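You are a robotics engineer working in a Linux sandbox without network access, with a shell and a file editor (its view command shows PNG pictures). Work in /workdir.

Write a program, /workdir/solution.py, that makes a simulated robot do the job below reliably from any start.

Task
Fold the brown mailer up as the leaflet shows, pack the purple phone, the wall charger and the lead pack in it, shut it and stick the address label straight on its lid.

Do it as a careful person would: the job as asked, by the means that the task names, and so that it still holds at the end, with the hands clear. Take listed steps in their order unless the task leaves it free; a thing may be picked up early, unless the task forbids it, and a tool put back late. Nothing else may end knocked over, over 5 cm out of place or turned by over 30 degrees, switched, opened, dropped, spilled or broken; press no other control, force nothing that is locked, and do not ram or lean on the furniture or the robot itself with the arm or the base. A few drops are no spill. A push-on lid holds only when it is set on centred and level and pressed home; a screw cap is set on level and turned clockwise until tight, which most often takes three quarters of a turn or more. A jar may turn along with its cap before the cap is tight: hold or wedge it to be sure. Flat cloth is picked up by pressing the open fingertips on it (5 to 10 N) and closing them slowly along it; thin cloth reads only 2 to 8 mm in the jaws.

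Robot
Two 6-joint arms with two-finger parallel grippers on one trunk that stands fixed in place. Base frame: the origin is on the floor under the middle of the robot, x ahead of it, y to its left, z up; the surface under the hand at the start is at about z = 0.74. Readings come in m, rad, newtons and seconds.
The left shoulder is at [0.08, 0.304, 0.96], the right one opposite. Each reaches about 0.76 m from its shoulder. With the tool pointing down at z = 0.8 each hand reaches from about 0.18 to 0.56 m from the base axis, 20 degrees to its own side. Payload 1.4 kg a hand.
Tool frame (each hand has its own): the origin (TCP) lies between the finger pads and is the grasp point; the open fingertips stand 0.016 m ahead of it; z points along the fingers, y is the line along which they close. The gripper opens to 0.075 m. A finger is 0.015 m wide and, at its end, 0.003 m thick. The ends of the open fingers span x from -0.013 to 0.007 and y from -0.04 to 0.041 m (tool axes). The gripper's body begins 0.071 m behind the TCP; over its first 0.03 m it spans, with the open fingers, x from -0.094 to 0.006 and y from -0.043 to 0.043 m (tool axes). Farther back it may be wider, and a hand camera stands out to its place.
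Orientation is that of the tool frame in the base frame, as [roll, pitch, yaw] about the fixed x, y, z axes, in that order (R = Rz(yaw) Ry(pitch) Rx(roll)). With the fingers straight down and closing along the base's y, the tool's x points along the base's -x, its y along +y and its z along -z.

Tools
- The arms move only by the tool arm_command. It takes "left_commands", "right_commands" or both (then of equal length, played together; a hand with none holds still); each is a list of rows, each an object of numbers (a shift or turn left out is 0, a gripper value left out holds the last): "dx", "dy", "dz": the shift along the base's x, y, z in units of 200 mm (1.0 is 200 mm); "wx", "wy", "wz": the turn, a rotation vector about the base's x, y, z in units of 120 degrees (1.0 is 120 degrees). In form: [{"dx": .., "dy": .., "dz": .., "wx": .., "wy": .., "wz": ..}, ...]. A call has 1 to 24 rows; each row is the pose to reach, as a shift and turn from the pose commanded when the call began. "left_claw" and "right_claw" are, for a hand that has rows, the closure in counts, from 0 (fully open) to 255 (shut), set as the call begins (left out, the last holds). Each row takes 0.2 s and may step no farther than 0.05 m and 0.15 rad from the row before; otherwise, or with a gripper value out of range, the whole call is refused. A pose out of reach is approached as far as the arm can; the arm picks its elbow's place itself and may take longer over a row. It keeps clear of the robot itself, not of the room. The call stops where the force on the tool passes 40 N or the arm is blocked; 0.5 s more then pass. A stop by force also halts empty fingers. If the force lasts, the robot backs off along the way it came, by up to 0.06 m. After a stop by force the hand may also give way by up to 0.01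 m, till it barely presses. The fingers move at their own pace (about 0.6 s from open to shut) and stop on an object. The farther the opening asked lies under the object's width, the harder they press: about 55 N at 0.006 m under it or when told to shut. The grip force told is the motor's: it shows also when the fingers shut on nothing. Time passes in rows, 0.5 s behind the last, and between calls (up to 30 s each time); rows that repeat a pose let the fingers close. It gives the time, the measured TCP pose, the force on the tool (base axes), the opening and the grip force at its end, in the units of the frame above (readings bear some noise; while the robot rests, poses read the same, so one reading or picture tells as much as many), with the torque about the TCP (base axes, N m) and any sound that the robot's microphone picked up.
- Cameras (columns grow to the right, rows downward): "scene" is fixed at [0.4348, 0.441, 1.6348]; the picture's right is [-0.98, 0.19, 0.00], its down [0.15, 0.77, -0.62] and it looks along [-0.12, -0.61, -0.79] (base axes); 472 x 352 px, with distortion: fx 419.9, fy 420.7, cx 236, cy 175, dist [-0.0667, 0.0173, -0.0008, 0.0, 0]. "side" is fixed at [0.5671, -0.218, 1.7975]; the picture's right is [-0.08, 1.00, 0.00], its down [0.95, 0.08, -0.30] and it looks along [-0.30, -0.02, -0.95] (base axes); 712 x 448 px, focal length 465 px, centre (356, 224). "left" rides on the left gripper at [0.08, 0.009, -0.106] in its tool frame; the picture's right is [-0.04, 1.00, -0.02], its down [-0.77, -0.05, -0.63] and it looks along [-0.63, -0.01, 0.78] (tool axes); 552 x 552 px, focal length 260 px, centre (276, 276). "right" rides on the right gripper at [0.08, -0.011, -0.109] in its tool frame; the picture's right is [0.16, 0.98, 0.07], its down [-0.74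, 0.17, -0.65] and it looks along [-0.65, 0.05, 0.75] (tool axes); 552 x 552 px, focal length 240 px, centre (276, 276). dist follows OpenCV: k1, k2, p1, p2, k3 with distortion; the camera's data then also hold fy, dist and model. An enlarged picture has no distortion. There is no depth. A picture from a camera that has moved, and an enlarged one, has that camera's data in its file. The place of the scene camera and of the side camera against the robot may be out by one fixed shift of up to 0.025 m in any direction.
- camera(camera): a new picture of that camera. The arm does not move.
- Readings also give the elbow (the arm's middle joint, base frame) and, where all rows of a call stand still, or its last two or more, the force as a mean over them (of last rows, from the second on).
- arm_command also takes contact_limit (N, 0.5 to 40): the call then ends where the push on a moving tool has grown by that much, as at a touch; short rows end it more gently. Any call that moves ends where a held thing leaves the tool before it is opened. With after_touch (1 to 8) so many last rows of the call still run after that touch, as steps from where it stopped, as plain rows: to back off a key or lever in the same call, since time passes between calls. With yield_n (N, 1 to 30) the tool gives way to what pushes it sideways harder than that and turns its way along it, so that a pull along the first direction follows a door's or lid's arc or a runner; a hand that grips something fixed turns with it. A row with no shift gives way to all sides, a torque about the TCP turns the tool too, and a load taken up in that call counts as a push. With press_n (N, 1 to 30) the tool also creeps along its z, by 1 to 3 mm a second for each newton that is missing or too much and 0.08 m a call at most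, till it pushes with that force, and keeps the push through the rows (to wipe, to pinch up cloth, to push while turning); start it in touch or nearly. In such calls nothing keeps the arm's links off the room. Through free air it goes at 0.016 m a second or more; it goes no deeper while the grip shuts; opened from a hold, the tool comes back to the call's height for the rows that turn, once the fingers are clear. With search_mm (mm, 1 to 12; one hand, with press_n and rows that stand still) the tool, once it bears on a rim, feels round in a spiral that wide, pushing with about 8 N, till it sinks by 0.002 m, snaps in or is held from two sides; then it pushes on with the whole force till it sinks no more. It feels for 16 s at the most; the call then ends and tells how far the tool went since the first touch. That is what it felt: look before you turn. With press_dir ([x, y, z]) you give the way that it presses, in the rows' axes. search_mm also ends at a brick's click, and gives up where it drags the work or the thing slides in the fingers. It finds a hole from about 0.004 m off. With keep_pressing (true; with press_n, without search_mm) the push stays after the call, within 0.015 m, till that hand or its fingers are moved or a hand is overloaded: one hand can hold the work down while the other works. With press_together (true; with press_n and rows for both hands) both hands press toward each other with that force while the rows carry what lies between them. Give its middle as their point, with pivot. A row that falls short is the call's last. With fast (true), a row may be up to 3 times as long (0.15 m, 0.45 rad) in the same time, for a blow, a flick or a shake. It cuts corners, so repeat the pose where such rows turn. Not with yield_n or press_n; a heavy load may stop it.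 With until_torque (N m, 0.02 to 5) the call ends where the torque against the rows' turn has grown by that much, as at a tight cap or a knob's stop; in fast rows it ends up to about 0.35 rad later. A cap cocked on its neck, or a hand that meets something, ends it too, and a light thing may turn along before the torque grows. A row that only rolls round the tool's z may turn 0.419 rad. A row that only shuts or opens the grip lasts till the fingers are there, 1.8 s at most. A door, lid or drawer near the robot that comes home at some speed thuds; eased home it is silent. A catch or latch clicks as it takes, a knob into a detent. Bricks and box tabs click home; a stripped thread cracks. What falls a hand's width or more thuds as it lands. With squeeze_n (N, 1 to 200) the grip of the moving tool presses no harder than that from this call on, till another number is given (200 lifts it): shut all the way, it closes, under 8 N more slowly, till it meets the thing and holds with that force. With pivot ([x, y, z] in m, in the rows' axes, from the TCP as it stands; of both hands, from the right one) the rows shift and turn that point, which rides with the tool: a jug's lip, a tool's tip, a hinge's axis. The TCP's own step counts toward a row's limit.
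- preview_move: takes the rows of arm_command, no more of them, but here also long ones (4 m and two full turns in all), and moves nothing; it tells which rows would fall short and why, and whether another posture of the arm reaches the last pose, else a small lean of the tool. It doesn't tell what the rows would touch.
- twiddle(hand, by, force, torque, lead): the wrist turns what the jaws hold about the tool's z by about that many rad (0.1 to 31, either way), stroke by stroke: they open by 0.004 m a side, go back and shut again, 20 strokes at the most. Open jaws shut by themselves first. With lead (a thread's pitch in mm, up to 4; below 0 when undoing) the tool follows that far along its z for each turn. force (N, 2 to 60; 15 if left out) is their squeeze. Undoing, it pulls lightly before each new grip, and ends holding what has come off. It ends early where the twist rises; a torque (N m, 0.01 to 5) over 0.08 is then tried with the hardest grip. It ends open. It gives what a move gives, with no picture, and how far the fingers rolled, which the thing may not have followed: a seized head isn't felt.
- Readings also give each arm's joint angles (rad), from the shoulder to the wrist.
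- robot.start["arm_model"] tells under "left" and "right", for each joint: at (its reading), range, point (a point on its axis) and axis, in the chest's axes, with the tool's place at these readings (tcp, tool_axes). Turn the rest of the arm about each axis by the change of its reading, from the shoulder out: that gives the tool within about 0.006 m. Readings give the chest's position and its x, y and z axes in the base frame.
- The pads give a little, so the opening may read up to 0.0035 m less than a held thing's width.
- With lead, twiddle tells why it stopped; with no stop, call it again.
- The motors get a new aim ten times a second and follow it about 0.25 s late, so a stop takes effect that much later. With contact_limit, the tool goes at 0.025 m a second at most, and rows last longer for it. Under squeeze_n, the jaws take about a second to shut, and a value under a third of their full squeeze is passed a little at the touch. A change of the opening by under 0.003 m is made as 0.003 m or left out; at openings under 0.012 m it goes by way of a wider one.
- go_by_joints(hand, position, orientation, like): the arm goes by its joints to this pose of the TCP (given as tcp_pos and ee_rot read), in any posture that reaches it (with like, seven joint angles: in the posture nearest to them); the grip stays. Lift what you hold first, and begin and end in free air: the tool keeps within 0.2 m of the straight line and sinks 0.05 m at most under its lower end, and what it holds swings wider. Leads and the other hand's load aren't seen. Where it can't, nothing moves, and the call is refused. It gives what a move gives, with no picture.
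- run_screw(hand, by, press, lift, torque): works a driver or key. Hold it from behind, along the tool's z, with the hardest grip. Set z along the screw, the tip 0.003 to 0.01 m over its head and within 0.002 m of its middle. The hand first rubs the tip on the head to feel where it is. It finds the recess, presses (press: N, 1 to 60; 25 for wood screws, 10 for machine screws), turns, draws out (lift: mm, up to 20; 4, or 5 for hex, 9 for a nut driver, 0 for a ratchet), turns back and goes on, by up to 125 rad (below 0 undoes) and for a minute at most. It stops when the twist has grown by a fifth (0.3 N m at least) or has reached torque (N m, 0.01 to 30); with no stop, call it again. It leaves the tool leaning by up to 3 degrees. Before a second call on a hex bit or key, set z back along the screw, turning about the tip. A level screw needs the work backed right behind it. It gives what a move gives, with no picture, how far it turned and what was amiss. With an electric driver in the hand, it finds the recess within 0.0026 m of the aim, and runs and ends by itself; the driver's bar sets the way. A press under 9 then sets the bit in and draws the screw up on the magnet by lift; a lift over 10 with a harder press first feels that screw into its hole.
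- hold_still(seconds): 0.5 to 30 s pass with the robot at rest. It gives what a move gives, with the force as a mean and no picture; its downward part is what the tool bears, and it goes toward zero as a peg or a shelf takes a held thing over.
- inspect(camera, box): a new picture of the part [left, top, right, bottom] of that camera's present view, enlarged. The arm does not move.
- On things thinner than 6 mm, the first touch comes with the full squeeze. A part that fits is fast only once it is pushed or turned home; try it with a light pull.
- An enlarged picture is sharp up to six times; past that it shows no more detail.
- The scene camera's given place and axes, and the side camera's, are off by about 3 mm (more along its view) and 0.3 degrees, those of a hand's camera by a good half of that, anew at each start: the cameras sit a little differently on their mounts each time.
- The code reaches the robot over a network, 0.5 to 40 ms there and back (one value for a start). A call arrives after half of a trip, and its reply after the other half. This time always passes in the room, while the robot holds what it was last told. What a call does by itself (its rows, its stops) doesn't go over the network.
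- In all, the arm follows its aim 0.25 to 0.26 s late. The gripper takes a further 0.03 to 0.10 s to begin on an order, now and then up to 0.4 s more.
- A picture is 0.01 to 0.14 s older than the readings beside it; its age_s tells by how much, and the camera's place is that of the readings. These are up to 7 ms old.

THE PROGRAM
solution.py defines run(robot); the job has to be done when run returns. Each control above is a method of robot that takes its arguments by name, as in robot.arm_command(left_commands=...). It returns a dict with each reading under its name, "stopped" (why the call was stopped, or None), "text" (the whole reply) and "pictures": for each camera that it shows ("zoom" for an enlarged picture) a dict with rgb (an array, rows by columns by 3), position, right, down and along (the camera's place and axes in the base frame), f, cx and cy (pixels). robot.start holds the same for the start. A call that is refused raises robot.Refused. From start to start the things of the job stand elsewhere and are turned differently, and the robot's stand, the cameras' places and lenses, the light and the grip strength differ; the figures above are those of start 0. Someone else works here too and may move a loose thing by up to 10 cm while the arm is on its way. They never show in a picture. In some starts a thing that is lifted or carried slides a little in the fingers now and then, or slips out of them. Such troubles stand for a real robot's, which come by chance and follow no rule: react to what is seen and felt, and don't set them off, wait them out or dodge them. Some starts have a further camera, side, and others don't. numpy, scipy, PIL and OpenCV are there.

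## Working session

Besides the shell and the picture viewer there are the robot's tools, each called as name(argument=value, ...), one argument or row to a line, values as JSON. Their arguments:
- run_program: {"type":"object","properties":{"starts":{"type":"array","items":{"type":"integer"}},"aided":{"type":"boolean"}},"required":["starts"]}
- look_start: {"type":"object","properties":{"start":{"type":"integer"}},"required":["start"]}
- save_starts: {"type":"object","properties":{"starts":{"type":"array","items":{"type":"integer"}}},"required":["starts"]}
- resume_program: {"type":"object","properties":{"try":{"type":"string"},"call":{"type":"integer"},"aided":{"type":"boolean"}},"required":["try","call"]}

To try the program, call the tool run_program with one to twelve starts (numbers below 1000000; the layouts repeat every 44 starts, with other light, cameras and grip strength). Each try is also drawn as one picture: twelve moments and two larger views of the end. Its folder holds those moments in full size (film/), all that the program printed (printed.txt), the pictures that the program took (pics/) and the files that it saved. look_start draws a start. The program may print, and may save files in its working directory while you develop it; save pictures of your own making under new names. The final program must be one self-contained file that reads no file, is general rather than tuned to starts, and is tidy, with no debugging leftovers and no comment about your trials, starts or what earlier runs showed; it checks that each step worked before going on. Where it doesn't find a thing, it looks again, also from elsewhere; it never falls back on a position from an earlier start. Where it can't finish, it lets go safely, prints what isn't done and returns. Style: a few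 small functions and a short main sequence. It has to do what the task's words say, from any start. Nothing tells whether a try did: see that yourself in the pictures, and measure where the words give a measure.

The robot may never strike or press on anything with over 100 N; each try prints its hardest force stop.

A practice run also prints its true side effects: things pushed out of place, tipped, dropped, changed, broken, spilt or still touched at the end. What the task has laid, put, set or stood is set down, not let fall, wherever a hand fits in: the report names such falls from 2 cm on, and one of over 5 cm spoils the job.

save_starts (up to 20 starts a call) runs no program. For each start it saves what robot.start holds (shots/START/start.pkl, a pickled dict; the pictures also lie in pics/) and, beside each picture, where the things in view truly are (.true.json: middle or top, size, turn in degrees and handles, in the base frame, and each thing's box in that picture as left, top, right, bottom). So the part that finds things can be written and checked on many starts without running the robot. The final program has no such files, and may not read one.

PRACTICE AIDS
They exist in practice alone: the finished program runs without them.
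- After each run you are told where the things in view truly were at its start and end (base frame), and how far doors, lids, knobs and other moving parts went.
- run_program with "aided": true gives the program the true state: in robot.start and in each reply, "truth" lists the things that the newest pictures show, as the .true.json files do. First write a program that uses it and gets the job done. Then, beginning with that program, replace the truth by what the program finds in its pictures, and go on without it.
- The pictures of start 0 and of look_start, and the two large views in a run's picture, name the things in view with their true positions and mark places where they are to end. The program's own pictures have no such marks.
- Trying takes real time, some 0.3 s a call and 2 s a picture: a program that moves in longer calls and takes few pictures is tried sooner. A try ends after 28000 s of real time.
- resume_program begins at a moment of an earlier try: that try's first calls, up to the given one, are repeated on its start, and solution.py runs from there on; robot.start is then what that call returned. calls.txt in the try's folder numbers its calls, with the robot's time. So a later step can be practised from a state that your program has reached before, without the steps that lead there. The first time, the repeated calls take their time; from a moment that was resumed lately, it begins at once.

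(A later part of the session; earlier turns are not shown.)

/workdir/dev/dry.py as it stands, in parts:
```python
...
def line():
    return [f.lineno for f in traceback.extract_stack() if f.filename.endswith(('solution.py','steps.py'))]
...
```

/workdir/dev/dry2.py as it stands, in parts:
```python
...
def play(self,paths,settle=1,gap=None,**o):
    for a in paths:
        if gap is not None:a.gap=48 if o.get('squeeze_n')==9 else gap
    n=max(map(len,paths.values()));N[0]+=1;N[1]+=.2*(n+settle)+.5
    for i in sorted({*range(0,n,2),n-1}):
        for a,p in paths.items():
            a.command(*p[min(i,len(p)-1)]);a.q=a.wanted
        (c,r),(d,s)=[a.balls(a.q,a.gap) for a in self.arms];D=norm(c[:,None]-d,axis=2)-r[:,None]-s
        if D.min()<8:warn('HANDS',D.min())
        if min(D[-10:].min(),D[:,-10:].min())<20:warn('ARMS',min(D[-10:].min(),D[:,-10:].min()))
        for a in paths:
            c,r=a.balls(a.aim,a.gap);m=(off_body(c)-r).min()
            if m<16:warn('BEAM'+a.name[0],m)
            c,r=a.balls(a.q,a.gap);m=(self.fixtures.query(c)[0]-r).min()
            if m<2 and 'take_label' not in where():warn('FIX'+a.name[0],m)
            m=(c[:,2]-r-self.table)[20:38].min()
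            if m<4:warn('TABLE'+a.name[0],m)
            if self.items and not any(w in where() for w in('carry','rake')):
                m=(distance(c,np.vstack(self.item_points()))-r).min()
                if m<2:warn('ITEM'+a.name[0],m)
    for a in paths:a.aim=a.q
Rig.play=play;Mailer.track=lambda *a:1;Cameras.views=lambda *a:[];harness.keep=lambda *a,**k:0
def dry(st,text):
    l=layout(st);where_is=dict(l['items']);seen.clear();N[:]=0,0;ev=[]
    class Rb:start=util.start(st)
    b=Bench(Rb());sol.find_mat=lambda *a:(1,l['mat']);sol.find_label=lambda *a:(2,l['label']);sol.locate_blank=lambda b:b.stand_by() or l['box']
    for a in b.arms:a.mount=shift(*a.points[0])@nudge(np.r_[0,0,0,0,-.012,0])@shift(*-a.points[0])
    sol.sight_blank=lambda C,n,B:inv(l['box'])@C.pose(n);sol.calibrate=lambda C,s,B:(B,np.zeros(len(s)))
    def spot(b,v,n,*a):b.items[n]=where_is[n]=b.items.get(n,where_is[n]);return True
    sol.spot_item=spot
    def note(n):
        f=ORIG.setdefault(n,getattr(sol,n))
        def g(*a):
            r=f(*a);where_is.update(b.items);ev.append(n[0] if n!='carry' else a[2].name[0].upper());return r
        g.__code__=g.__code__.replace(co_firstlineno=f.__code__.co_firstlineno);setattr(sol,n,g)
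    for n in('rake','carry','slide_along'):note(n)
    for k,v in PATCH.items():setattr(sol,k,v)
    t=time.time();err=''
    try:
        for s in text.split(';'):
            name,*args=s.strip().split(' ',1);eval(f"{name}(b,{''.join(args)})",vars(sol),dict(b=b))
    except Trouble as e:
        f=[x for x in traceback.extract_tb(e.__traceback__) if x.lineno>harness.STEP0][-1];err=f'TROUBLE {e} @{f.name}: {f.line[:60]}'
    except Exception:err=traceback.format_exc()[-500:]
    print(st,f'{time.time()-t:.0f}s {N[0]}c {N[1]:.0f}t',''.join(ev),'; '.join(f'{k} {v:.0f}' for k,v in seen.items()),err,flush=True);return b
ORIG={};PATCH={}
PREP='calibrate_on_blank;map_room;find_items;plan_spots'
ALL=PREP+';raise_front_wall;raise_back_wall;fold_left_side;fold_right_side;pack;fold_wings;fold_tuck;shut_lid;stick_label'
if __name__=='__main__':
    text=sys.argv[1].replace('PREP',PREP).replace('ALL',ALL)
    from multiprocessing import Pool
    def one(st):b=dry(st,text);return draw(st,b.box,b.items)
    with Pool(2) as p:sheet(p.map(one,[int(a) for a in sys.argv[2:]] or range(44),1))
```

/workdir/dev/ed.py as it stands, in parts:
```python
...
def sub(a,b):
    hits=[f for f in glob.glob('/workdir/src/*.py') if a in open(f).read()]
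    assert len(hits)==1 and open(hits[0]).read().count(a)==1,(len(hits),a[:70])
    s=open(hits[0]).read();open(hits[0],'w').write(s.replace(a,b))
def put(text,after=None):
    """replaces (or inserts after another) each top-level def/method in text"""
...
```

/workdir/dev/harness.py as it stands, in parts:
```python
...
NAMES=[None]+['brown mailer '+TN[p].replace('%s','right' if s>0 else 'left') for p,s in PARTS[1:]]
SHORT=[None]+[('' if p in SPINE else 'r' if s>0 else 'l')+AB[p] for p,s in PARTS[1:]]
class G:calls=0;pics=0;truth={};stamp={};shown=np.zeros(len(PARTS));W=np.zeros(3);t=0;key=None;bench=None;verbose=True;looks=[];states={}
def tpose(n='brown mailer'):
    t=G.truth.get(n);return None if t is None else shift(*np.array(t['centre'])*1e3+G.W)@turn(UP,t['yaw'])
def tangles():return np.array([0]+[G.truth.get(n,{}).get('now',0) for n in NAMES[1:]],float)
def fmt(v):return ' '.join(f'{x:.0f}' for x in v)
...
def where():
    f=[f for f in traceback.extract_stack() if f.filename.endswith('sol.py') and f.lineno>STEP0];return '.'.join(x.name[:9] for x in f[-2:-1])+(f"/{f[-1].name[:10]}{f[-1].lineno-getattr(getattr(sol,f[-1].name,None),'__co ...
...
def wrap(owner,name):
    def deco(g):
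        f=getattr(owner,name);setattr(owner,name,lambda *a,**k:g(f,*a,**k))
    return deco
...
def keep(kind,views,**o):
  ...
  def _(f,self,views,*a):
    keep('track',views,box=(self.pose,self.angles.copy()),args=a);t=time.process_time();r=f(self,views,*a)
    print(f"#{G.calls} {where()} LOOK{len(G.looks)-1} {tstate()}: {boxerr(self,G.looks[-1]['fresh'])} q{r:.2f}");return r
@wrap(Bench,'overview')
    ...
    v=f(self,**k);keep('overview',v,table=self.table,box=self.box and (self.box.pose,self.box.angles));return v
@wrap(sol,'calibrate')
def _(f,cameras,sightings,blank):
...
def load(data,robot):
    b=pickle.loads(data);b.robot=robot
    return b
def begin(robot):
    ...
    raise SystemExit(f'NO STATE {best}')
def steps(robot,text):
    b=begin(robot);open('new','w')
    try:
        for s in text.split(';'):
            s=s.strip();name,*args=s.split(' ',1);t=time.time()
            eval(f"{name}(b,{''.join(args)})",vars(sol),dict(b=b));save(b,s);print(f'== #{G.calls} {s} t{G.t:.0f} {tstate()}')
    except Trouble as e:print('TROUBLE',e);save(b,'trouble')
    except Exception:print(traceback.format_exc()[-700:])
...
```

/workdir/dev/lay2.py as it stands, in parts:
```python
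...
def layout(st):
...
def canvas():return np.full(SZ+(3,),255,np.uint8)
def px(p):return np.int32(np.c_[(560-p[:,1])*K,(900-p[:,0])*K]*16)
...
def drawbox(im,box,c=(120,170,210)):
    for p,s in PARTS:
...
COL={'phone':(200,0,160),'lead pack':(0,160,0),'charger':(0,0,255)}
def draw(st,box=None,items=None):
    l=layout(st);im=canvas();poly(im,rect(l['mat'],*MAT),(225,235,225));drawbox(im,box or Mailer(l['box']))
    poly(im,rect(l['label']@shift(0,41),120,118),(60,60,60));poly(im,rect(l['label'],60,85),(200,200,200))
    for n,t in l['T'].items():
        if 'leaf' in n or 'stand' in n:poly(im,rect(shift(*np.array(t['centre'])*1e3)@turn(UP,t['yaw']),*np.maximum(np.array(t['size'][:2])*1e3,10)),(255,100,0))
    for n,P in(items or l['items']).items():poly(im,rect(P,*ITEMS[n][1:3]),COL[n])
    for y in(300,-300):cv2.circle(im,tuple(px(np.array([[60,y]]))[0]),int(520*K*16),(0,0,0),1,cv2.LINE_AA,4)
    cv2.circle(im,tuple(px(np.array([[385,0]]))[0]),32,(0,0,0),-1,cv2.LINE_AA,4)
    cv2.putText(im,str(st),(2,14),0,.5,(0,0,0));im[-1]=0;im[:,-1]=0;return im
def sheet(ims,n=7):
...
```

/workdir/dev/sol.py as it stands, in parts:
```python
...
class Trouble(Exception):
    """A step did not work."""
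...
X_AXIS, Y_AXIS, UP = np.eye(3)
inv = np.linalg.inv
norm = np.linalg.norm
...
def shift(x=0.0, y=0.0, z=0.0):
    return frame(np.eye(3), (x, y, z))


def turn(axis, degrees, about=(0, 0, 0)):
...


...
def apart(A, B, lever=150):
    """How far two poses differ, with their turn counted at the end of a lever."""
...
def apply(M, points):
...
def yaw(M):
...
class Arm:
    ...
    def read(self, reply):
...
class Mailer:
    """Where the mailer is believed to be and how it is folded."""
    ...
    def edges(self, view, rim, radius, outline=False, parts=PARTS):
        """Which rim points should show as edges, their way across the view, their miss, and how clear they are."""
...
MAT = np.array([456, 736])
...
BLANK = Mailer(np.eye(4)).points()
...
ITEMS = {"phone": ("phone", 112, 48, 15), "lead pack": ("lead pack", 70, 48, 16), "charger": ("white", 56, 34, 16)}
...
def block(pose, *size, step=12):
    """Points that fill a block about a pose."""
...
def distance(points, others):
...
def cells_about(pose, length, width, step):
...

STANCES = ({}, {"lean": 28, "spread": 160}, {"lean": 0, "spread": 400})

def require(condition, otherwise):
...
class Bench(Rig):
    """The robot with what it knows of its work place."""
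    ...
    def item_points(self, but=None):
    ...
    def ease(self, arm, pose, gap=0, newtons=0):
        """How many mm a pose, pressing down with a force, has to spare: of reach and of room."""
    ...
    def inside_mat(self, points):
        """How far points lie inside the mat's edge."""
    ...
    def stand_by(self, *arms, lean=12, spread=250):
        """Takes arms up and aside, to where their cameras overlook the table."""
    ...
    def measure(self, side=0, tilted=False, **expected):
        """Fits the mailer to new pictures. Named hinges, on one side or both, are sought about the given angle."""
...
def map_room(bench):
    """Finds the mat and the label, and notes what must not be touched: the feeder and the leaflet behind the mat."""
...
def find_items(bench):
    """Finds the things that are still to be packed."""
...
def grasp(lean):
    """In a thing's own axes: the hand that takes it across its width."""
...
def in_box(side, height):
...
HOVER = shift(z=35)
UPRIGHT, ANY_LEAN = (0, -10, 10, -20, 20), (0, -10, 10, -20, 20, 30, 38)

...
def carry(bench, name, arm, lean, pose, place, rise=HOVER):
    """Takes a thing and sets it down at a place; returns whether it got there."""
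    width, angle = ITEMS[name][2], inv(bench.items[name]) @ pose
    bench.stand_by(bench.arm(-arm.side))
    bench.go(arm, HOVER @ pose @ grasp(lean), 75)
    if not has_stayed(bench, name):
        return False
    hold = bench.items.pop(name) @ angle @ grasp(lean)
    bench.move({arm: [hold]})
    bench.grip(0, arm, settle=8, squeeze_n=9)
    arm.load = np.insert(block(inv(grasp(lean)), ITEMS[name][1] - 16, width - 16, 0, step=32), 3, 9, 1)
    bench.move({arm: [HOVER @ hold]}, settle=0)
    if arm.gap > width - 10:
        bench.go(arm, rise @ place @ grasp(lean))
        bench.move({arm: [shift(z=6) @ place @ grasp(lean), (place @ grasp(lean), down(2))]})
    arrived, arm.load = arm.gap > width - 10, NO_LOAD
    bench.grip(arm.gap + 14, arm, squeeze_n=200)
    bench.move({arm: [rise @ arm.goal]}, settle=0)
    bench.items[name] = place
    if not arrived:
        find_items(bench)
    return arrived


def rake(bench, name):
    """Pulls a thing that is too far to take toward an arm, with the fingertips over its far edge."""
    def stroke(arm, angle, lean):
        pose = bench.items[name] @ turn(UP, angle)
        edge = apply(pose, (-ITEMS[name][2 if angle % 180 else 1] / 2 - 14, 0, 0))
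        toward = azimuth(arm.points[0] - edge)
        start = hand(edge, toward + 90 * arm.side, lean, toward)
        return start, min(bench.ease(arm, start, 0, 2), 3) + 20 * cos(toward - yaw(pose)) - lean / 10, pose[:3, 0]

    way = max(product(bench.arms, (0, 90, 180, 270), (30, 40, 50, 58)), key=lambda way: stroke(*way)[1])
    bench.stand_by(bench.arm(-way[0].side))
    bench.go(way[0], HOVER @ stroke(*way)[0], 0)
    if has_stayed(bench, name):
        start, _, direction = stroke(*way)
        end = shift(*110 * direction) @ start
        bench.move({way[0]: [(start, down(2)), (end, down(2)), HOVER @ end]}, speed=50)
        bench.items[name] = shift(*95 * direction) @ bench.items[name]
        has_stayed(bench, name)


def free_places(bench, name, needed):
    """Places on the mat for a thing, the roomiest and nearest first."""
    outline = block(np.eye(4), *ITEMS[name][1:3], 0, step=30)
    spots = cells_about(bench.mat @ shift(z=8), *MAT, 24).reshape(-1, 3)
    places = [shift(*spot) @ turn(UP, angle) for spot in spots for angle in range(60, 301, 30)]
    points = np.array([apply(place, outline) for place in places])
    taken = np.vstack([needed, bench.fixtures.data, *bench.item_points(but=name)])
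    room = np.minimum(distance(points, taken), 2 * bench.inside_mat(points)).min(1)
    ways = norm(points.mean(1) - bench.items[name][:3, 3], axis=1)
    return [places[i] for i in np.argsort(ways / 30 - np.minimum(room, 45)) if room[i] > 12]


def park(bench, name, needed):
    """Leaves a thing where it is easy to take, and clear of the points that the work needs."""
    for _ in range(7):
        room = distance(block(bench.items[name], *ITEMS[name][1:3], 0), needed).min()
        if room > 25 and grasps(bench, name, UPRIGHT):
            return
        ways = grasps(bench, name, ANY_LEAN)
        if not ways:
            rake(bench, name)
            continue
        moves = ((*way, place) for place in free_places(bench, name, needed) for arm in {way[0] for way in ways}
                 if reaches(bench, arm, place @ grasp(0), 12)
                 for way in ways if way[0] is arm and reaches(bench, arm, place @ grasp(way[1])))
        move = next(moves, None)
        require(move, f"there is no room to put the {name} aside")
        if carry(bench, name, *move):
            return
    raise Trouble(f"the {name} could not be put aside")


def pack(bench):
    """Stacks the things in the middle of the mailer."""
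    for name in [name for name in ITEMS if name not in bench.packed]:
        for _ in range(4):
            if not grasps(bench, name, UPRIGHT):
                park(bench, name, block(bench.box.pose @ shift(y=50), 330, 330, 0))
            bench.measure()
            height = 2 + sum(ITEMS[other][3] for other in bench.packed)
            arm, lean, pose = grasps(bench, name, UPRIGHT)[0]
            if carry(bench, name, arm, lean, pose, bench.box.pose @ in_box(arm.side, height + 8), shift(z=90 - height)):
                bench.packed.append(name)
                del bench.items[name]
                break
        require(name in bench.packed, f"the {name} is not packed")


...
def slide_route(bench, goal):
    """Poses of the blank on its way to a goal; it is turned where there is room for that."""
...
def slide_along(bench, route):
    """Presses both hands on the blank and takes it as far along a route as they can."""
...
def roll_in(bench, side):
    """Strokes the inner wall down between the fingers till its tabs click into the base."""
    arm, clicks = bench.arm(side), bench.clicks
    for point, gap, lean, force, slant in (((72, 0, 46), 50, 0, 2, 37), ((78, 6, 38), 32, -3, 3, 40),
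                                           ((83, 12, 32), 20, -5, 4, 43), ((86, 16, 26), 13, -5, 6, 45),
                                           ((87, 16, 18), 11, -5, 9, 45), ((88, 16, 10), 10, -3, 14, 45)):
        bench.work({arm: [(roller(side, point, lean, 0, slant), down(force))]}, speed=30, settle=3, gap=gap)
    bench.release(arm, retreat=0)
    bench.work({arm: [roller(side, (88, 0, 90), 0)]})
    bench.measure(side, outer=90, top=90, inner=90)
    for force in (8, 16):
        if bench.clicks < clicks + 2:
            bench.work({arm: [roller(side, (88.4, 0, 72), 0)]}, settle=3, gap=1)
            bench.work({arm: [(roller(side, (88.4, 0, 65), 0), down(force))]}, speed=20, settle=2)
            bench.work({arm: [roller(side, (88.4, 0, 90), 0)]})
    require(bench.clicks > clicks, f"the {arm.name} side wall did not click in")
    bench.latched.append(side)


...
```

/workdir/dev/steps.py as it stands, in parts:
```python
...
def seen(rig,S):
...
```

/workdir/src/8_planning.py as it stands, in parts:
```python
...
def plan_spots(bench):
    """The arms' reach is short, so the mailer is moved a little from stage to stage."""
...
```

```bash
cd /workdir && sed -i "s/^    for a in paths:a.aim=a.q/    for a in paths:a.aim=a.q\n    self.clicks+='roll_in' in where()/" dev/dry2.py
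./py dev/dry2.py ALL | sort -n | cut -c1-260
```

```text
0 6s 34c 115t R  TROUBLE there is no room to put the charger aside @park: require(move, f"there is no room to put the {name} aside")
1 25s 265c 582t LLsLLL  TROUBLE the lid is not shut @shut_lid: require(bench.box.angle("back") + bench.box.angle("lid") >= 
2 6s 34c 112t R  TROUBLE there is no room to put the phone aside @park: require(move, f"there is no room to put the {name} aside")
3 7s 42c 130t RR  TROUBLE there is no room to put the lead pack aside @park: require(move, f"there is no room to put the {name} aside")
4 17s 274c 590t LLsLLLL ITEMl raise_back13 -2; ITEMl raise_back20 -1 TROUBLE the lid is not shut @shut_lid: require(bench.box.angle("back") + bench.box.angle("lid") >= 
5 25s 282c 624t LLLsLLLL  TROUBLE the lid is not shut @shut_lid: require(bench.box.angle("back") + bench.box.angle("lid") >= 
6 23s 283c 621t RLLsRRRL ARMS carry4 -2; HANDS carry4 -2; ARMS carry8 12; HANDS carry11 1; ARMS carry11 1; HANDS carry13 1; ARMS carry13 1 TROUBLE the lid is not shut @shut_lid: require(bench.box.angle("back") + bench.box.angle("lid") >= 
7 24s 290c 656t RLrrRsLRLR ARMS carry4 13; ARMS carry11 13; ARMS carry13 13; FIXl rake11 2; FIXl rake15 -2 TROUBLE the lid is not shut @shut_lid: require(bench.box.angle("back") + bench.box.angle("lid") >= 
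8 11s 26c 93t   TROUBLE there is no room to put the phone aside @park: require(move, f"there is no room to put the {name} aside")
9 4s 34c 104t L  TROUBLE there is no room to put the lead pack aside @park: require(move, f"there is no room to put the {name} aside")
10 38s 274c 610t LLsLLLL FIXr hold8 1; FIXr raise_side4 -7; FIXr raise_side6 -4; BEAMl raise_side7 13 TROUBLE the lid is not shut @shut_lid: require(bench.box.angle("back") + bench.box.angle("lid") >= 
11 7s 42c 123t LL  TROUBLE there is no room to put the phone aside @park: require(move, f"there is no room to put the {name} aside")
12 9s 26c 98t   TROUBLE there is no room to put the phone aside @park: require(move, f"there is no room to put the {name} aside")
13 5s 26c 93t   TROUBLE there is no room to put the phone aside @park: require(move, f"there is no room to put the {name} aside")
14 20s 286c 637t RLRsLRLR  TROUBLE the lid is not shut @shut_lid: require(bench.box.angle("back") + bench.box.angle("lid") >= 
15 15s 34c 111t L  TROUBLE there is no room to put the lead pack aside @park: require(move, f"there is no room to put the {name} aside")
16 18s 273c 587t LLLsLLL  TROUBLE the lid is not shut @shut_lid: require(bench.box.angle("back") + bench.box.angle("lid") >= 
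17 11s 210c 440t LLsL  TROUBLE the left hand is 16 mm short of its goal @carry: bench.go(arm, rise @ place @ grasp(lean))
18 11s 26c 92t   TROUBLE there is no room to put the charger aside @park: require(move, f"there is no room to put the {name} aside")
19 27s 274c 601t LLsLLLL FIXr fold_ear7 1 TROUBLE the lid is not shut @shut_lid: require(bench.box.angle("back") + bench.box.angle("lid") >= 
20 3s 26c 84t   TROUBLE there is no room to put the phone aside @park: require(move, f"there is no room to put the {name} aside")
21 19s 26c 94t   TROUBLE there is no room to put the phone aside @park: require(move, f"there is no room to put the {name} aside")
22 18s 274c 599t LLsLLLL  TROUBLE the lid is not shut @shut_lid: require(bench.box.angle("back") + bench.box.angle("lid") >= 
23 7s 45c 145t RRr BEAMr carry14 15; BEAMr carry16 15 TROUBLE there is no room to put the charger aside @park: require(move, f"there is no room to put the {name} aside")
24 20s 276c 609t RLsLRLL ARMS carry4 3; HANDS carry4 3; ARMS carry8 15; HANDS carry11 3; ARMS carry11 3; HANDS carry13 3; ARMS carry13 3 TROUBLE the lid is not shut @shut_lid: require(bench.box.angle("back") + bench.box.angle("lid") >= 
25 14s 26c 99t   TROUBLE there is no room to put the phone aside @park: require(move, f"there is no room to put the {name} aside")
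26 3s 26c 92t   TROUBLE there is no room to put the phone aside @park: require(move, f"there is no room to put the {name} aside")
27 11s 34c 111t R  TROUBLE there is no room to put the lead pack aside @park: require(move, f"there is no room to put the {name} aside")
28 4s 34c 105t R  TROUBLE there is no room to put the lead pack aside @park: require(move, f"there is no room to put the {name} aside")
29 4s 43c 127t LR  TROUBLE there is no room to put the phone aside @park: require(move, f"there is no room to put the {name} aside")
30 33s 149c 326t Ls FIXr hold8 -1; FIXr hold9 -0; FIXr hold12 -11 TROUBLE the left hand is 55 mm short of its goal @hold: bench.approach({arm: wall @ back(55)}, 40)
31 9s 34c 111t R  TROUBLE there is no room to put the lead pack aside @park: require(move, f"there is no room to put the {name} aside")
32 15s 43c 131t RL ARMS carry4 12; ARMS carry11 12; ARMS carry13 11 TROUBLE there is no room to put the lead pack aside @park: require(move, f"there is no room to put the {name} aside")
33 17s 265c 580t LLsLLL  TROUBLE the lid is not shut @shut_lid: require(bench.box.angle("back") + bench.box.angle("lid") >= 
34 12s 34c 104t L  TROUBLE there is no room to put the lead pack aside @park: require(move, f"there is no room to put the {name} aside")
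35 20s 298c 640t LLLsLLLLLL ITEMl raise_back13 -1; ITEMl raise_back20 -0 TROUBLE the lid is not shut @shut_lid: require(bench.box.angle("back") + bench.box.angle("lid") >= 
36 18s 265c 579t LLsLLL  TROUBLE the lid is not shut @shut_lid: require(bench.box.angle("back") + bench.box.angle("lid") >= 
37 7s 43c 129t RL  TROUBLE there is no room to put the lead pack aside @park: require(move, f"there is no room to put the {name} aside")
38 17s 275c 609t RLLsRLL  TROUBLE the lid is not shut @shut_lid: require(bench.box.angle("back") + bench.box.angle("lid") >= 
39 22s 34c 112t L  TROUBLE there is no room to put the phone aside @park: require(move, f"there is no room to put the {name} aside")
40 3s 26c 93t   TROUBLE there is no room to put the charger aside @park: require(move, f"there is no room to put the {name} aside")
41 20s 275c 608t LLrLsLLL FIXl rake15 2 TROUBLE the lid is not shut @shut_lid: require(bench.box.angle("back") + bench.box.angle("lid") >= 
42 8s 26c 91t   TROUBLE there is no room to put the phone aside @park: require(move, f"there is no room to put the {name} aside")
43 4s 26c 89t   TROUBLE there is no room to put the charger aside @park: require(move, f"there is no room to put the {name} aside")
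```

```bash
cd /workdir && ./py <<'E'
from ed import *
put('''
def free_places(bench, name, needed):
    """Places on the mat for a thing, the roomiest and nearest first."""
    outline = block(np.eye(4), *ITEMS[name][1:3], 0, step=20)
    spots = cells_about(bench.mat @ shift(z=8), *MAT, 14).reshape(-1, 3)
    taken = cKDTree(np.vstack([needed, bench.fixtures.data, *bench.item_points(but=name)]))
    turns = [turn(UP, yaw(bench.mat) + angle) for angle in range(0, 360, 30)]
    places = np.array([shift(*spot) @ turns for spot in spots[taken.query(spots)[0] > 25]]).reshape(-1, 4, 4)
    points = np.array([apply(place, outline) for place in places])
    room = np.minimum(taken.query(points, distance_upper_bound=30)[0], bench.inside_mat(points) + 18).min(1)
    ways = norm(places[:, :3, 3] - bench.items[name][:3, 3], axis=1)
    return [places[i] for i in np.argsort(ways / 50 - np.minimum(room, 30)) if room[i] > 12]

def park(bench, name, needed, leans=ANY_LEAN):
    """Moves a thing clear of the points that the work needs, to where it can be taken with one of the leans."""
    for _ in range(7):
        ways = grasps(bench, name, ANY_LEAN)
        moves = ((arm, lean, pose, place) for place in (free_places(bench, name, needed) if ways else [])
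                 for arm, lean, pose in ways if reaches(bench, arm, place @ grasp(lean), 6)
                 and any(reaches(bench, arm, place @ grasp(later), 10) for later in leans))
        move = next(moves, None)
        if move is None:
            require(not ways, f"there is no room to put the {name} aside")
            rake(bench, name)
        elif carry(bench, name, *move):
            return
    raise Trouble(f"the {name} could not be put aside")

def reaches(bench, arm, pose, least=2):
    return all(bench.ease(arm, rise @ pose, 75) > least for rise in (HOVER, np.eye(4)))

def grasps(bench, name, leans):
    """Ways to take a thing: the arm, its lean, and the thing's pose once the fingers have squared it."""
    ways = {}
    for angle, lean, arm in product((0, 180, 18, -18, 162, 198), leans, bench.arms):
        pose = bench.items[name] @ turn(UP, angle)
        if (arm, lean) not in ways and reaches(bench, arm, pose @ grasp(lean)):
            ways[arm, lean] = arm, lean, pose
    return list(ways.values())

def bring_blank(bench):
    """Clears the way, then slides the blank to where its front wall is lifted."""
    goal, flaps = bench.spots["front lift"], block(np.eye(4), 470, 114, 0)
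    later = [apply(spot, BLANK if i < 3 else flaps) for i, spot in enumerate(list(bench.spots.values())[:5])]
    for attempt in range(10):
        route = slide_route(bench, goal)
        needed = np.vstack(later + [apply(pose, BLANK) for pose in route])[::3]
        for name in sorted(bench.items, key=lambda name: bench.items[name][0, 3]):
            if distance(block(bench.items[name], *ITEMS[name][1:]), needed).min() < 10:
                park(bench, name, needed)
        if apart(bench.box.pose, goal) < 10 + attempt:
            return
        slide_along(bench, route)
    raise Trouble("the blank could not be brought in front of the arms")
''')
sub("park(bench, name, block(bench.box.pose @ shift(y=50), 330, 330, 0))","park(bench, name, block(bench.box.pose @ shift(y=50), 330, 330, 0), UPRIGHT)")
s=open('dev/dry2.py').read()
s=s.replace("ORIG={};","""def quick(b):
    f=f'/tmp/spots{b.st}.pkl';b.box=Mailer(layout(b.st)['box']);b.table=b.box.pose[2,3];map_room(b);find_items(b)
    if not os.path.exists(f) or os.path.getmtime(f)<os.path.getmtime('/workdir/src/8_planning.py'):plan_spots(b);pickle.dump(b.spots,open(f,'wb'))
    b.spots=pickle.load(open(f,'rb'))
sol.quick=quick;_fp=sol.free_places
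def fp(b,n,needed):b.needed=needed;return _fp(b,n,needed)
sol.free_places=fp
ORIG={};""").replace("b=Bench(Rb());","b=Bench(Rb());b.st=st;b.needed=np.zeros((0,3));")
s=s.replace("return draw(st,b.box,b.items)","return b.err and draw(st,b.box,b.items,b.needed)").replace("sheet(p.map(one,[int(a) for a in sys.argv[2:]] or range(44),1))","sheet([i for i in p.map(one,[int(a) for a in sys.argv[2:]] or range(44),1) if len(i)] or [canvas()])")
s=s.replace("err=f'TROUBLE {e} @{f.name}: {f.line[:60]}'","err=f'!{str(e)[:42]} @{f.name}{f.lineno-getattr(sol,f.name,fp).__code__.co_firstlineno}'")
s=s.replace("    print(st,f'{time.time()-t:.0f}s {N[0]}c {N[1]:.0f}t',''.join(ev),'; '.join(f'{k} {v:.0f}' for k,v in seen.items()),err,flush=True);return b","    b.err=err;print(st,''.join(ev),'; '.join(f'{k} {v:.0f}' for k,v in sorted(seen.items(),key=lambda i:i[1])[:4]),err,flush=True);return b")
open('dev/dry2.py','w').write(s)
s=open('dev/lay2.py').read()
s=s.replace("items=None):","items=None,pts=np.zeros((0,3))):").replace(";drawbox(im,box or",";[cv2.circle(im,tuple(p),20,(170,200,255),-1,8,4) for p in px(pts)];drawbox(im,box or")
open('dev/lay2.py','w').write(s)
E
./build; time ./py dev/dry2.py "quick;bring_blank" | sort -n | sed 's/there is no room to put the//' | cut -c1-120 | paste -sd'|'
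```

```text
0 R  ! charger aside @park9|1 s  |2 RRLsss HANDS slide_alon15 6 |3 RRLs  |4 Ls  |5 Ls  |6 LLLs ARMS carry13 15; ARMS slide_alon15 16; ARMS carry17 16 |7 LLrrRs FIXl rake15 -2; FIXl rake11 2 |8 Ls  |9 LLs  |10 s  |11 Ls  |12 RR BEAMr carry13 -7; BEAMr carry14 5 ! lead pack asid @park9|13   ! phone aside @park9|14 LLRs ARMS carry4 15; ARMS carry13 16; ARMS carry17 16 |15 LLs  |16 LLs  |17 LLs  |18   ! charger aside @park9|19 LLs  |20 LLs ARMS carry13 6; HANDS carry13 6; HANDS carry4 7; ARMS carry4 7 |21 LLLs  |22 Ls  |23 RRrLs  |24 LRs  |25 RLsss  |26 LLs  |27 RLRs  |28 RLRs  |29 LLLs ARMS carry13 10; ARMS carry17 10; ARMS slide_alon15 10 |30 Ls  |31 LLLs  |32 RLLs ARMS carry13 4; HANDS carry13 4; ARMS carry4 12; ARMS carry11 12 |33 LLs  |34 LLs  |35 LLs  |36 LLs  |37 LLLs ARMS carry13 16; ARMS carry17 16; ARMS slide_alon15 19 |38 LLs  |39 Ls  |40 LrLs HANDS carry13 -4; ARMS carry13 -4; HANDS slide_alon15 -4; ARMS slide_alon15 -4 |41 Ls  |42 LLLs ARMS carry13 0; HANDS carry13 0; HANDS carry4 2; ARMS carry4 2 |43 LLLs  
real	2m24.820s
user	4m42.930s
sys	0m0.436s
```

View /tmp/m.png

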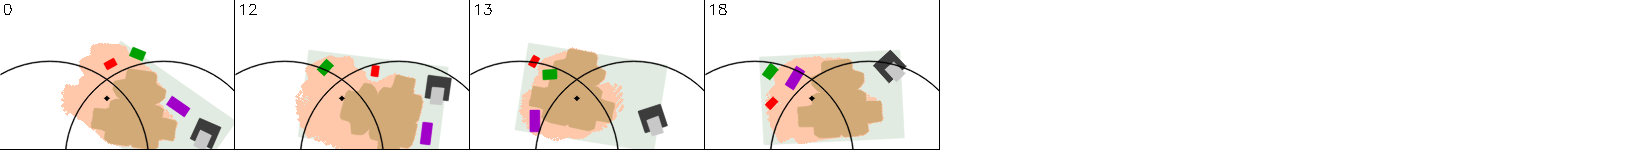

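```bash
cd /workdir && ./py <<'E'
from ed import *
put('''
def middle_places(bench, name):
    """Places at which a thing can pass from one hand to the other."""
    places = [shift(x, 0, bench.table + 9) @ turn(UP, angle) for x in (370, 310, 430) for angle in (90, -90)]
    return [place for place in places
            if all(distance(block(place, *ITEMS[name][1:]), other).min() > 20 for other in bench.item_points(but=name))]

def in_the_way(bench, name, needed):
    return distance(block(bench.items[name], *ITEMS[name][1:]), needed).min() < 9
''','free_places')
put('''
def park(bench, name, needed, leans=()):
    """Gets a thing clear of the points that the work needs, and to where it can be taken with one of the leans."""
    for _ in range(8):
        if not in_the_way(bench, name, needed) and (not leans or grasps(bench, name, leans)):
            return
        ways = grasps(bench, name, ANY_LEAN)
        if not ways:
            rake(bench, name)
            continue
        move = next(((arm, lean, pose, place) for place in free_places(bench, name, needed) + middle_places(bench, name)
                     for arm, lean, pose in ways if reaches(bench, arm, place @ grasp(lean), 6)
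                     and (not leans or any(reaches(bench, arm, place @ grasp(later), 10) for later in leans))), None)
        require(move, f"there is no room to put the {name} aside")
        carry(bench, name, *move)
    raise Trouble(f"the {name} could not be put aside")

def pack(bench):
    """Stacks the things in the middle of the mailer."""
    for name in [name for name in ITEMS if name not in bench.packed]:
        for _ in range(4):
            park(bench, name, block(bench.box.pose @ shift(y=30), 300, 290, 0), UPRIGHT)
            bench.measure()
            height = 2 + sum(ITEMS[other][3] for other in bench.packed)
            arm, lean, pose = grasps(bench, name, UPRIGHT)[0]
            if carry(bench, name, arm, lean, pose, bench.box.pose @ in_box(arm.side, height + 8), shift(z=90 - height)):
                bench.packed.append(name)
                del bench.items[name]
                break
        require(name in bench.packed, f"the {name} is not packed")
''')
sub('''            if distance(block(bench.items[name], *ITEMS[name][1:]), needed).min() < 10:
                park(bench, name, needed)''','''            park(bench, name, needed)''')
sub("UPRIGHT, ANY_LEAN = (0, -10, 10, -20, 20),","UPRIGHT, ANY_LEAN = (0, 10, 20),")
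sub("    bench.stand_by(bench.arm(-arm.side))","    bench.stand_by(bench.arm(-arm.side), **ASIDE)")
sub("    bench.stand_by(bench.arm(-way[0].side))","    bench.stand_by(bench.arm(-way[0].side), **ASIDE)")
sub('''STANCES = ({}, {"lean": 28, "spread": 160}, {"lean": 0, "spread": 400})''','''ASIDE = {"lean": 0, "spread": 400}
STANCES = ({}, {"lean": 28, "spread": 160}, ASIDE)''')
sub("bench.measure(side, outer=90, top=90, inner=90)","bench.measure(side, back=88, outer=90, top=90, inner=90)")
s=open('dev/harness.py').read()
s=s.replace('''q{r:.2f}");return r''','''q{r:.2f}",end='')
    fresh=G.looks[-1]['fresh']
    if G.cheat and 'brown mailer' in fresh:
        T=shift(*tpose()[:2,3],a[0])@turn(UP,yaw(tpose()));A=np.where([n in fresh for n in NAMES],tangles(),G.looks[-1]['box'][1])
        if apart(T,self.pose)>8 or r<.3:self.pose=T;r=1;print(' CHEAT',end='')
        self.angles=np.where(np.abs(A-self.angles)>5,A,self.angles)
    print();return r''').replace("class G:","class G:cheat=True;")
s=s.replace("@wrap(sol,'calibrate')",'''ITN={'phone':('purple phone',90),'lead pack':('lead pack',0),'charger':('wall charger',0),'label':('address label',0)}
def iterr(n,P):
    T=tpose(ITN[n][0])
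    return fmt([*P[:2,3],yaw(P)]) if T is None else 'e'+fmt([*apply(inv(P),T[:3,3])[:2],(yaw(P)-yaw(T)-ITN[n][1]+90)%180-90])
@wrap(sol,'find_item')
def _(f,views,name,cells,allowed):
    s,P=f(views,name,cells,allowed);keep('item',views,name=name,pose=P);print(f"#{G.calls} ITEM{len(G.looks)-1} {name[:5]} {s:.2f} {iterr(name,P)}");return s,P
@wrap(sol,'find_label')
def _(f,views,*a):
    s,P=f(views,*a);keep('label',views,pose=P);print(f"#{G.calls} LABEL{len(G.looks)-1} {s:.2f} {iterr('label',P)}");return s,P
@wrap(sol,'calibrate')''')
s=s.replace("    b=begin(robot);open","    text=text.replace('ALL',ALL).replace('PREP',PREP);b=begin(robot);open").replace("def steps(","""PREP='calibrate_on_blank;map_room;find_items;plan_spots'
ALL='PREP;bring_blank;raise_front_wall;raise_back_wall;fold_left_side;fold_right_side;pack;fold_wings;fold_tuck;shut_lid;stick_label'
def steps(""")
open('dev/harness.py','w').write(s)
E
./do ALL q;  ./py dev/dry2.py ALL 4 1 0 12 13 18 11 34| cut -c1-200
```

```text
4 LsLLLL ITEMl raise_side6 0 
1 sLLL  
0 RLRrsRrrRRR FIXr rake15 -16; FIXr rake11 -12; FIXr slide_alon15 -7 !the label is out of reach @take_label7
12 RRLRsRRRR BEAMr carry13 -7; FIXr carry11 1; BEAMr carry11 3; BEAMr carry14 5 !the right hand is 17 mm short of its goal @tuck_in5
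13 LRsRRL  !the right hand is 21 mm short of its goal @tuck_in5
18 LRRLsRLR HANDS stick_labe13 -14; HANDS stick_labe14 -14; FIXr carry9 1 
11 LsLLLL ITEMl raise_back21 0; HANDS hold13 5; HANDS hold12 5; HANDS fold_right9 5 
34 LLsLLLL HANDS fold_right9 -8; HANDS hold13 -8; HANDS hold12 -8 
```

run_program(
  starts=[1,4],
  aided=true,
)

```text
start 1: the program ran to its end; ended at 6 s after 3 calls; force stops 0; side effects: none; picture: runs/074_start1/film.png
truly, at the start (base frame, m): brown mailer middle [0.315, 0.036, 0.747], turned -91.0 degrees; purple phone middle [0.376, 0.336, 0.754], turned 58.0 degrees; brown mailer inside top [0.319, 0.036, 0.748], turned -91.0 degrees; wall charger middle [0.566, 0.234, 0.754], turned -128.0 degrees; lead pack middle [0.496, 0.357, 0.754], turned 136.0 degrees; address label middle [0.469, -0.295, 0.821], turned -100.0 degrees; brown mailer right front ear middle [0.228, -0.076, 0.747], turned to -0.0 degrees (shut 90.0, open 0.0); brown mailer front wall middle [0.229, 0.037, 0.747], turned to 0.0 degrees (shut 90.0, open 0.0); brown mailer right outer wall middle [0.314, -0.086, 0.747], turned to -0.0 degrees (shut 90.0, open 0.0); brown mailer right wall top middle [0.313, -0.12, 0.747], turned to 0.0 degrees (shut 90.0, open 0.0); brown mailer left inner wall middle [0.317, 0.224, 0.747], turned to 0.0 degrees (shut 90.0, open 0.0); brown mailer left wall top middle [0.317, 0.191, 0.747], turned to 0.0 degrees (shut 90.0, open 0.0); brown mailer right inner wall middle [0.313, -0.152, 0.747], turned to 0.0 degrees (shut 90.0, open 0.0); brown mailer left outer wall middle [0.317, 0.158, 0.747], turned to -0.0 degrees (shut 90.0, open 0.0); brown mailer right back ear middle [0.399, -0.078, 0.747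], turned to 0.0 degrees (shut 90.0, open 0.0); brown mailer back wall middle [0.402, 0.035, 0.747], turned to -0.0 degrees (shut 90.0, open 0.0)
truly, at the end (base frame, m): brown mailer middle [0.315, 0.036, 0.747], turned -91.0 degrees; purple phone middle [0.376, 0.336, 0.754], turned 58.0 degrees; brown mailer inside top [0.319, 0.036, 0.748], turned -91.0 degrees; wall charger middle [0.566, 0.234, 0.754], turned -128.0 degrees; lead pack middle [0.496, 0.357, 0.754], turned 136.0 degrees; address label middle [0.469, -0.295, 0.821], turned -100.0 degrees; brown mailer left inner wall middle [0.317, 0.224, 0.747], turned to 0.0 degrees (shut 90.0, open 0.0); brown mailer left wall top middle [0.317, 0.191, 0.747], turned to 0.0 degrees (shut 90.0, open 0.0); brown mailer left outer wall middle [0.317, 0.158, 0.747], turned to -0.0 degrees (shut 90.0, open 0.0); brown mailer right inner wall middle [0.313, -0.152, 0.747], turned to 0.0 degrees (shut 90.0, open 0.0); brown mailer left front ear middle [0.231, 0.15, 0.747], turned to -0.0 degrees (shut 90.0, open 0.0); brown mailer right wall top middle [0.313, -0.12, 0.747], turned to 0.0 degrees (shut 90.0, open 0.0); brown mailer left back ear middle [0.402, 0.148, 0.747], turned to 0.0 degrees (shut 90.0, open 0.0); brown mailer right outer wall middle [0.314, -0.086, 0.747], turned to -0.0 degrees (shut 90.0, open 0.0); brown mailer right front ear middle [0.228, -0.076, 0.747], turned to -0.0 degrees (shut 90.0, open 0.0); label feeder middle [0.509, -0.302, 0.784], turned -100.0 degrees
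truly, parts that move: brown mailer right front ear turns from 90 (shut) to 0 (open) degrees: -0 at the start, -0 to -0 on the way, -0 at the end; brown mailer front wall turns from 90 (shut) to 0 (open) degrees: 0 at the start, 0 to 0 on the way, 0 at the end; brown mailer right outer wall turns from 90 (shut) to 0 (open) degrees: -0 at the start, -0 to -0 on the way, -0 at the end; brown mailer right wall top turns from 90 (shut) to 0 (open) degrees: 0 at the start, 0 to 0 on the way, 0 at the end; brown mailer left inner wall turns from 90 (shut) to 0 (open) degrees: 0 at the start, 0 to 0 on the way, 0 at the end; brown mailer left wall top turns from 90 (shut) to 0 (open) degrees: 0 at the start, 0 to 0 on the way, 0 at the end; brown mailer right inner wall turns from 90 (shut) to 0 (open) degrees: 0 at the start, 0 to 0 on the way, 0 at the end; brown mailer left outer wall turns from 90 (shut) to 0 (open) degrees: -0 at the start, -0 to -0 on the way, -0 at the end

start 4: the program ran to its end; ended at 8 s after 3 calls; force stops 0; side effects: none; picture: runs/074_start4/film.png
truly, at the start (base frame, m): brown mailer middle [0.408, -0.012, 0.743], turned -110.0 degrees; purple phone middle [0.622, 0.203, 0.75], turned -127.0 degrees; brown mailer inside top [0.412, -0.013, 0.744], turned -110.0 degrees; wall charger middle [0.33, 0.228, 0.75], turned -94.0 degrees; lead pack middle [0.555, 0.292, 0.75], turned -172.0 degrees; address label middle [0.488, -0.35, 0.817], turned -110.0 degrees; blue phone plug middle [0.396, -0.473, 0.746], turned -95.0 degrees; blue usb plug middle [0.391, -0.528, 0.747], turned -95.0 degrees; blue lead middle [0.286, -0.491, 0.744]; black banana plug middle [0.388, -0.586, 0.748], turned -95.0 degrees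; black lead middle [0.275, -0.604, 0.744]; black banana plug middle [0.383, -0.642, 0.748], turned -95.0 degrees; label feeder middle [0.526, -0.364, 0.78], turned -110.0 degrees; red banana plug middle [0.378, -0.701, 0.748], turned -95.0 degrees; brown mailer right inner wall middle [0.344, -0.189, 0.743], turned to 0.0 degrees (shut 90.0, open 0.0); brown mailer right wall top middle [0.355, -0.158, 0.743], turned to 0.0 degrees (shut 90.0, open 0.0)
truly, at the end (base frame, m): brown mailer middle [0.408, -0.012, 0.743], turned -110.0 degrees; purple phone middle [0.622, 0.203, 0.75], turned -127.0 degrees; brown mailer inside top [0.412, -0.013, 0.744], turned -110.0 degrees; wall charger middle [0.33, 0.228, 0.75], turned -94.0 degrees; lead pack middle [0.555, 0.292, 0.75], turned -172.0 degrees; address label middle [0.488, -0.35, 0.817], turned -110.0 degrees; brown mailer right inner wall middle [0.344, -0.189, 0.743], turned to 0.0 degrees (shut 90.0, open 0.0); brown mailer right wall top middle [0.355, -0.158, 0.743], turned to 0.0 degrees (shut 90.0, open 0.0); brown mailer right outer wall middle [0.366, -0.127, 0.743], turned to -0.0 degrees (shut 90.0, open 0.0); brown mailer left front ear middle [0.366, 0.123, 0.743], turned to -0.0 degrees (shut 90.0, open 0.0); brown mailer right front ear middle [0.289, -0.089, 0.743], turned to -0.0 degrees (shut 90.0, open 0.0); brown mailer right back ear middle [0.45, -0.148, 0.743], turned to 0.0 degrees (shut 90.0, open 0.0); brown mailer left inner wall middle [0.472, 0.165, 0.743], turned to 0.0 degrees (shut 90.0, open 0.0); brown mailer left wall top middle [0.461, 0.134, 0.743], turned to 0.0 degrees (shut 90.0, open 0.0); brown mailer left outer wall middle [0.45, 0.103, 0.743], turned to -0.0 degrees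 (shut 90.0, open 0.0); label feeder middle [0.526, -0.364, 0.78], turned -110.0 degrees
truly, parts that move: brown mailer right inner wall turns from 90 (shut) to 0 (open) degrees: 0 at the start, 0 to 0 on the way, 0 at the end; brown mailer right wall top turns from 90 (shut) to 0 (open) degrees: 0 at the start, 0 to 0 on the way, 0 at the end; brown mailer left front ear turns from 90 (shut) to 0 (open) degrees: -0 at the start, -0 to -0 on the way, -0 at the end; brown mailer left inner wall turns from 90 (shut) to 0 (open) degrees: 0 at the start, 0 to 0 on the way, 0 at the end; brown mailer right outer wall turns from 90 (shut) to 0 (open) degrees: -0 at the start, -0 to -0 on the way, -0 at the end; brown mailer right front ear turns from 90 (shut) to 0 (open) degrees: -0 at the start, -0 to -0 on the way, -0 at the end; brown mailer right back ear turns from 90 (shut) to 0 (open) degrees: 0 at the start, 0 to 0 on the way, 0 at the end; brown mailer left wall top turns from 90 (shut) to 0 (open) degrees: 0 at the start, 0 to 0 on the way, 0 at the end
```

```bash
cd /workdir && ./last
```

```text
## /workdir/runs/074_start1
lf.table), 750, 1100, 0))
           ~~~~~~~~~~~~~~~~~~^^^^^^^^^^^^^^^^^^^^^^^^^^^^^^^^^^^^^^^^^^^^^^^^^^
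  File "/workdir/dev/sol.py", line 491, in views
    return [self.look(name, points if name in self.fixed else None) for name in self.trusted]
            ~~~~~~~~~^^^^^^^^^^^^^^^^^^^^^^^^^^^^^^^^^^^^^^^^^^^^^^
  File "/workdir/dev/sol.py", line 484, in look
    reply = self.rig.robot.inspect(camera=name, box=[int(v) for v in (*low, *high)])
  File "/workdir/dev/harness.py", line 33, in f
    G.calls+=1;r=getattr(s.r,k)(**o);s.note(r)
                                     ~~~~~~^^^
  File "/workdir/dev/harness.py", line 30, in note
    G.t=r['t'];G.key=key(r)
        ~^^^^^
KeyError: 't'

## /workdir/runs/074_start4
lf.table), 750, 1100, 0))
           ~~~~~~~~~~~~~~~~~~^^^^^^^^^^^^^^^^^^^^^^^^^^^^^^^^^^^^^^^^^^^^^^^^^^
  File "/workdir/dev/sol.py", line 491, in views
    return [self.look(name, points if name in self.fixed else None) for name in self.trusted]
            ~~~~~~~~~^^^^^^^^^^^^^^^^^^^^^^^^^^^^^^^^^^^^^^^^^^^^^^
  File "/workdir/dev/sol.py", line 484, in look
    reply = self.rig.robot.inspect(camera=name, box=[int(v) for v in (*low, *high)])
  File "/workdir/dev/harness.py", line 33, in f
    G.calls+=1;r=getattr(s.r,k)(**o);s.note(r)
                                     ~~~~~~^^^
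  File "/workdir/dev/harness.py", line 30, in note
    G.t=r['t'];G.key=key(r)
        ~^^^^^
KeyError: 't'
```

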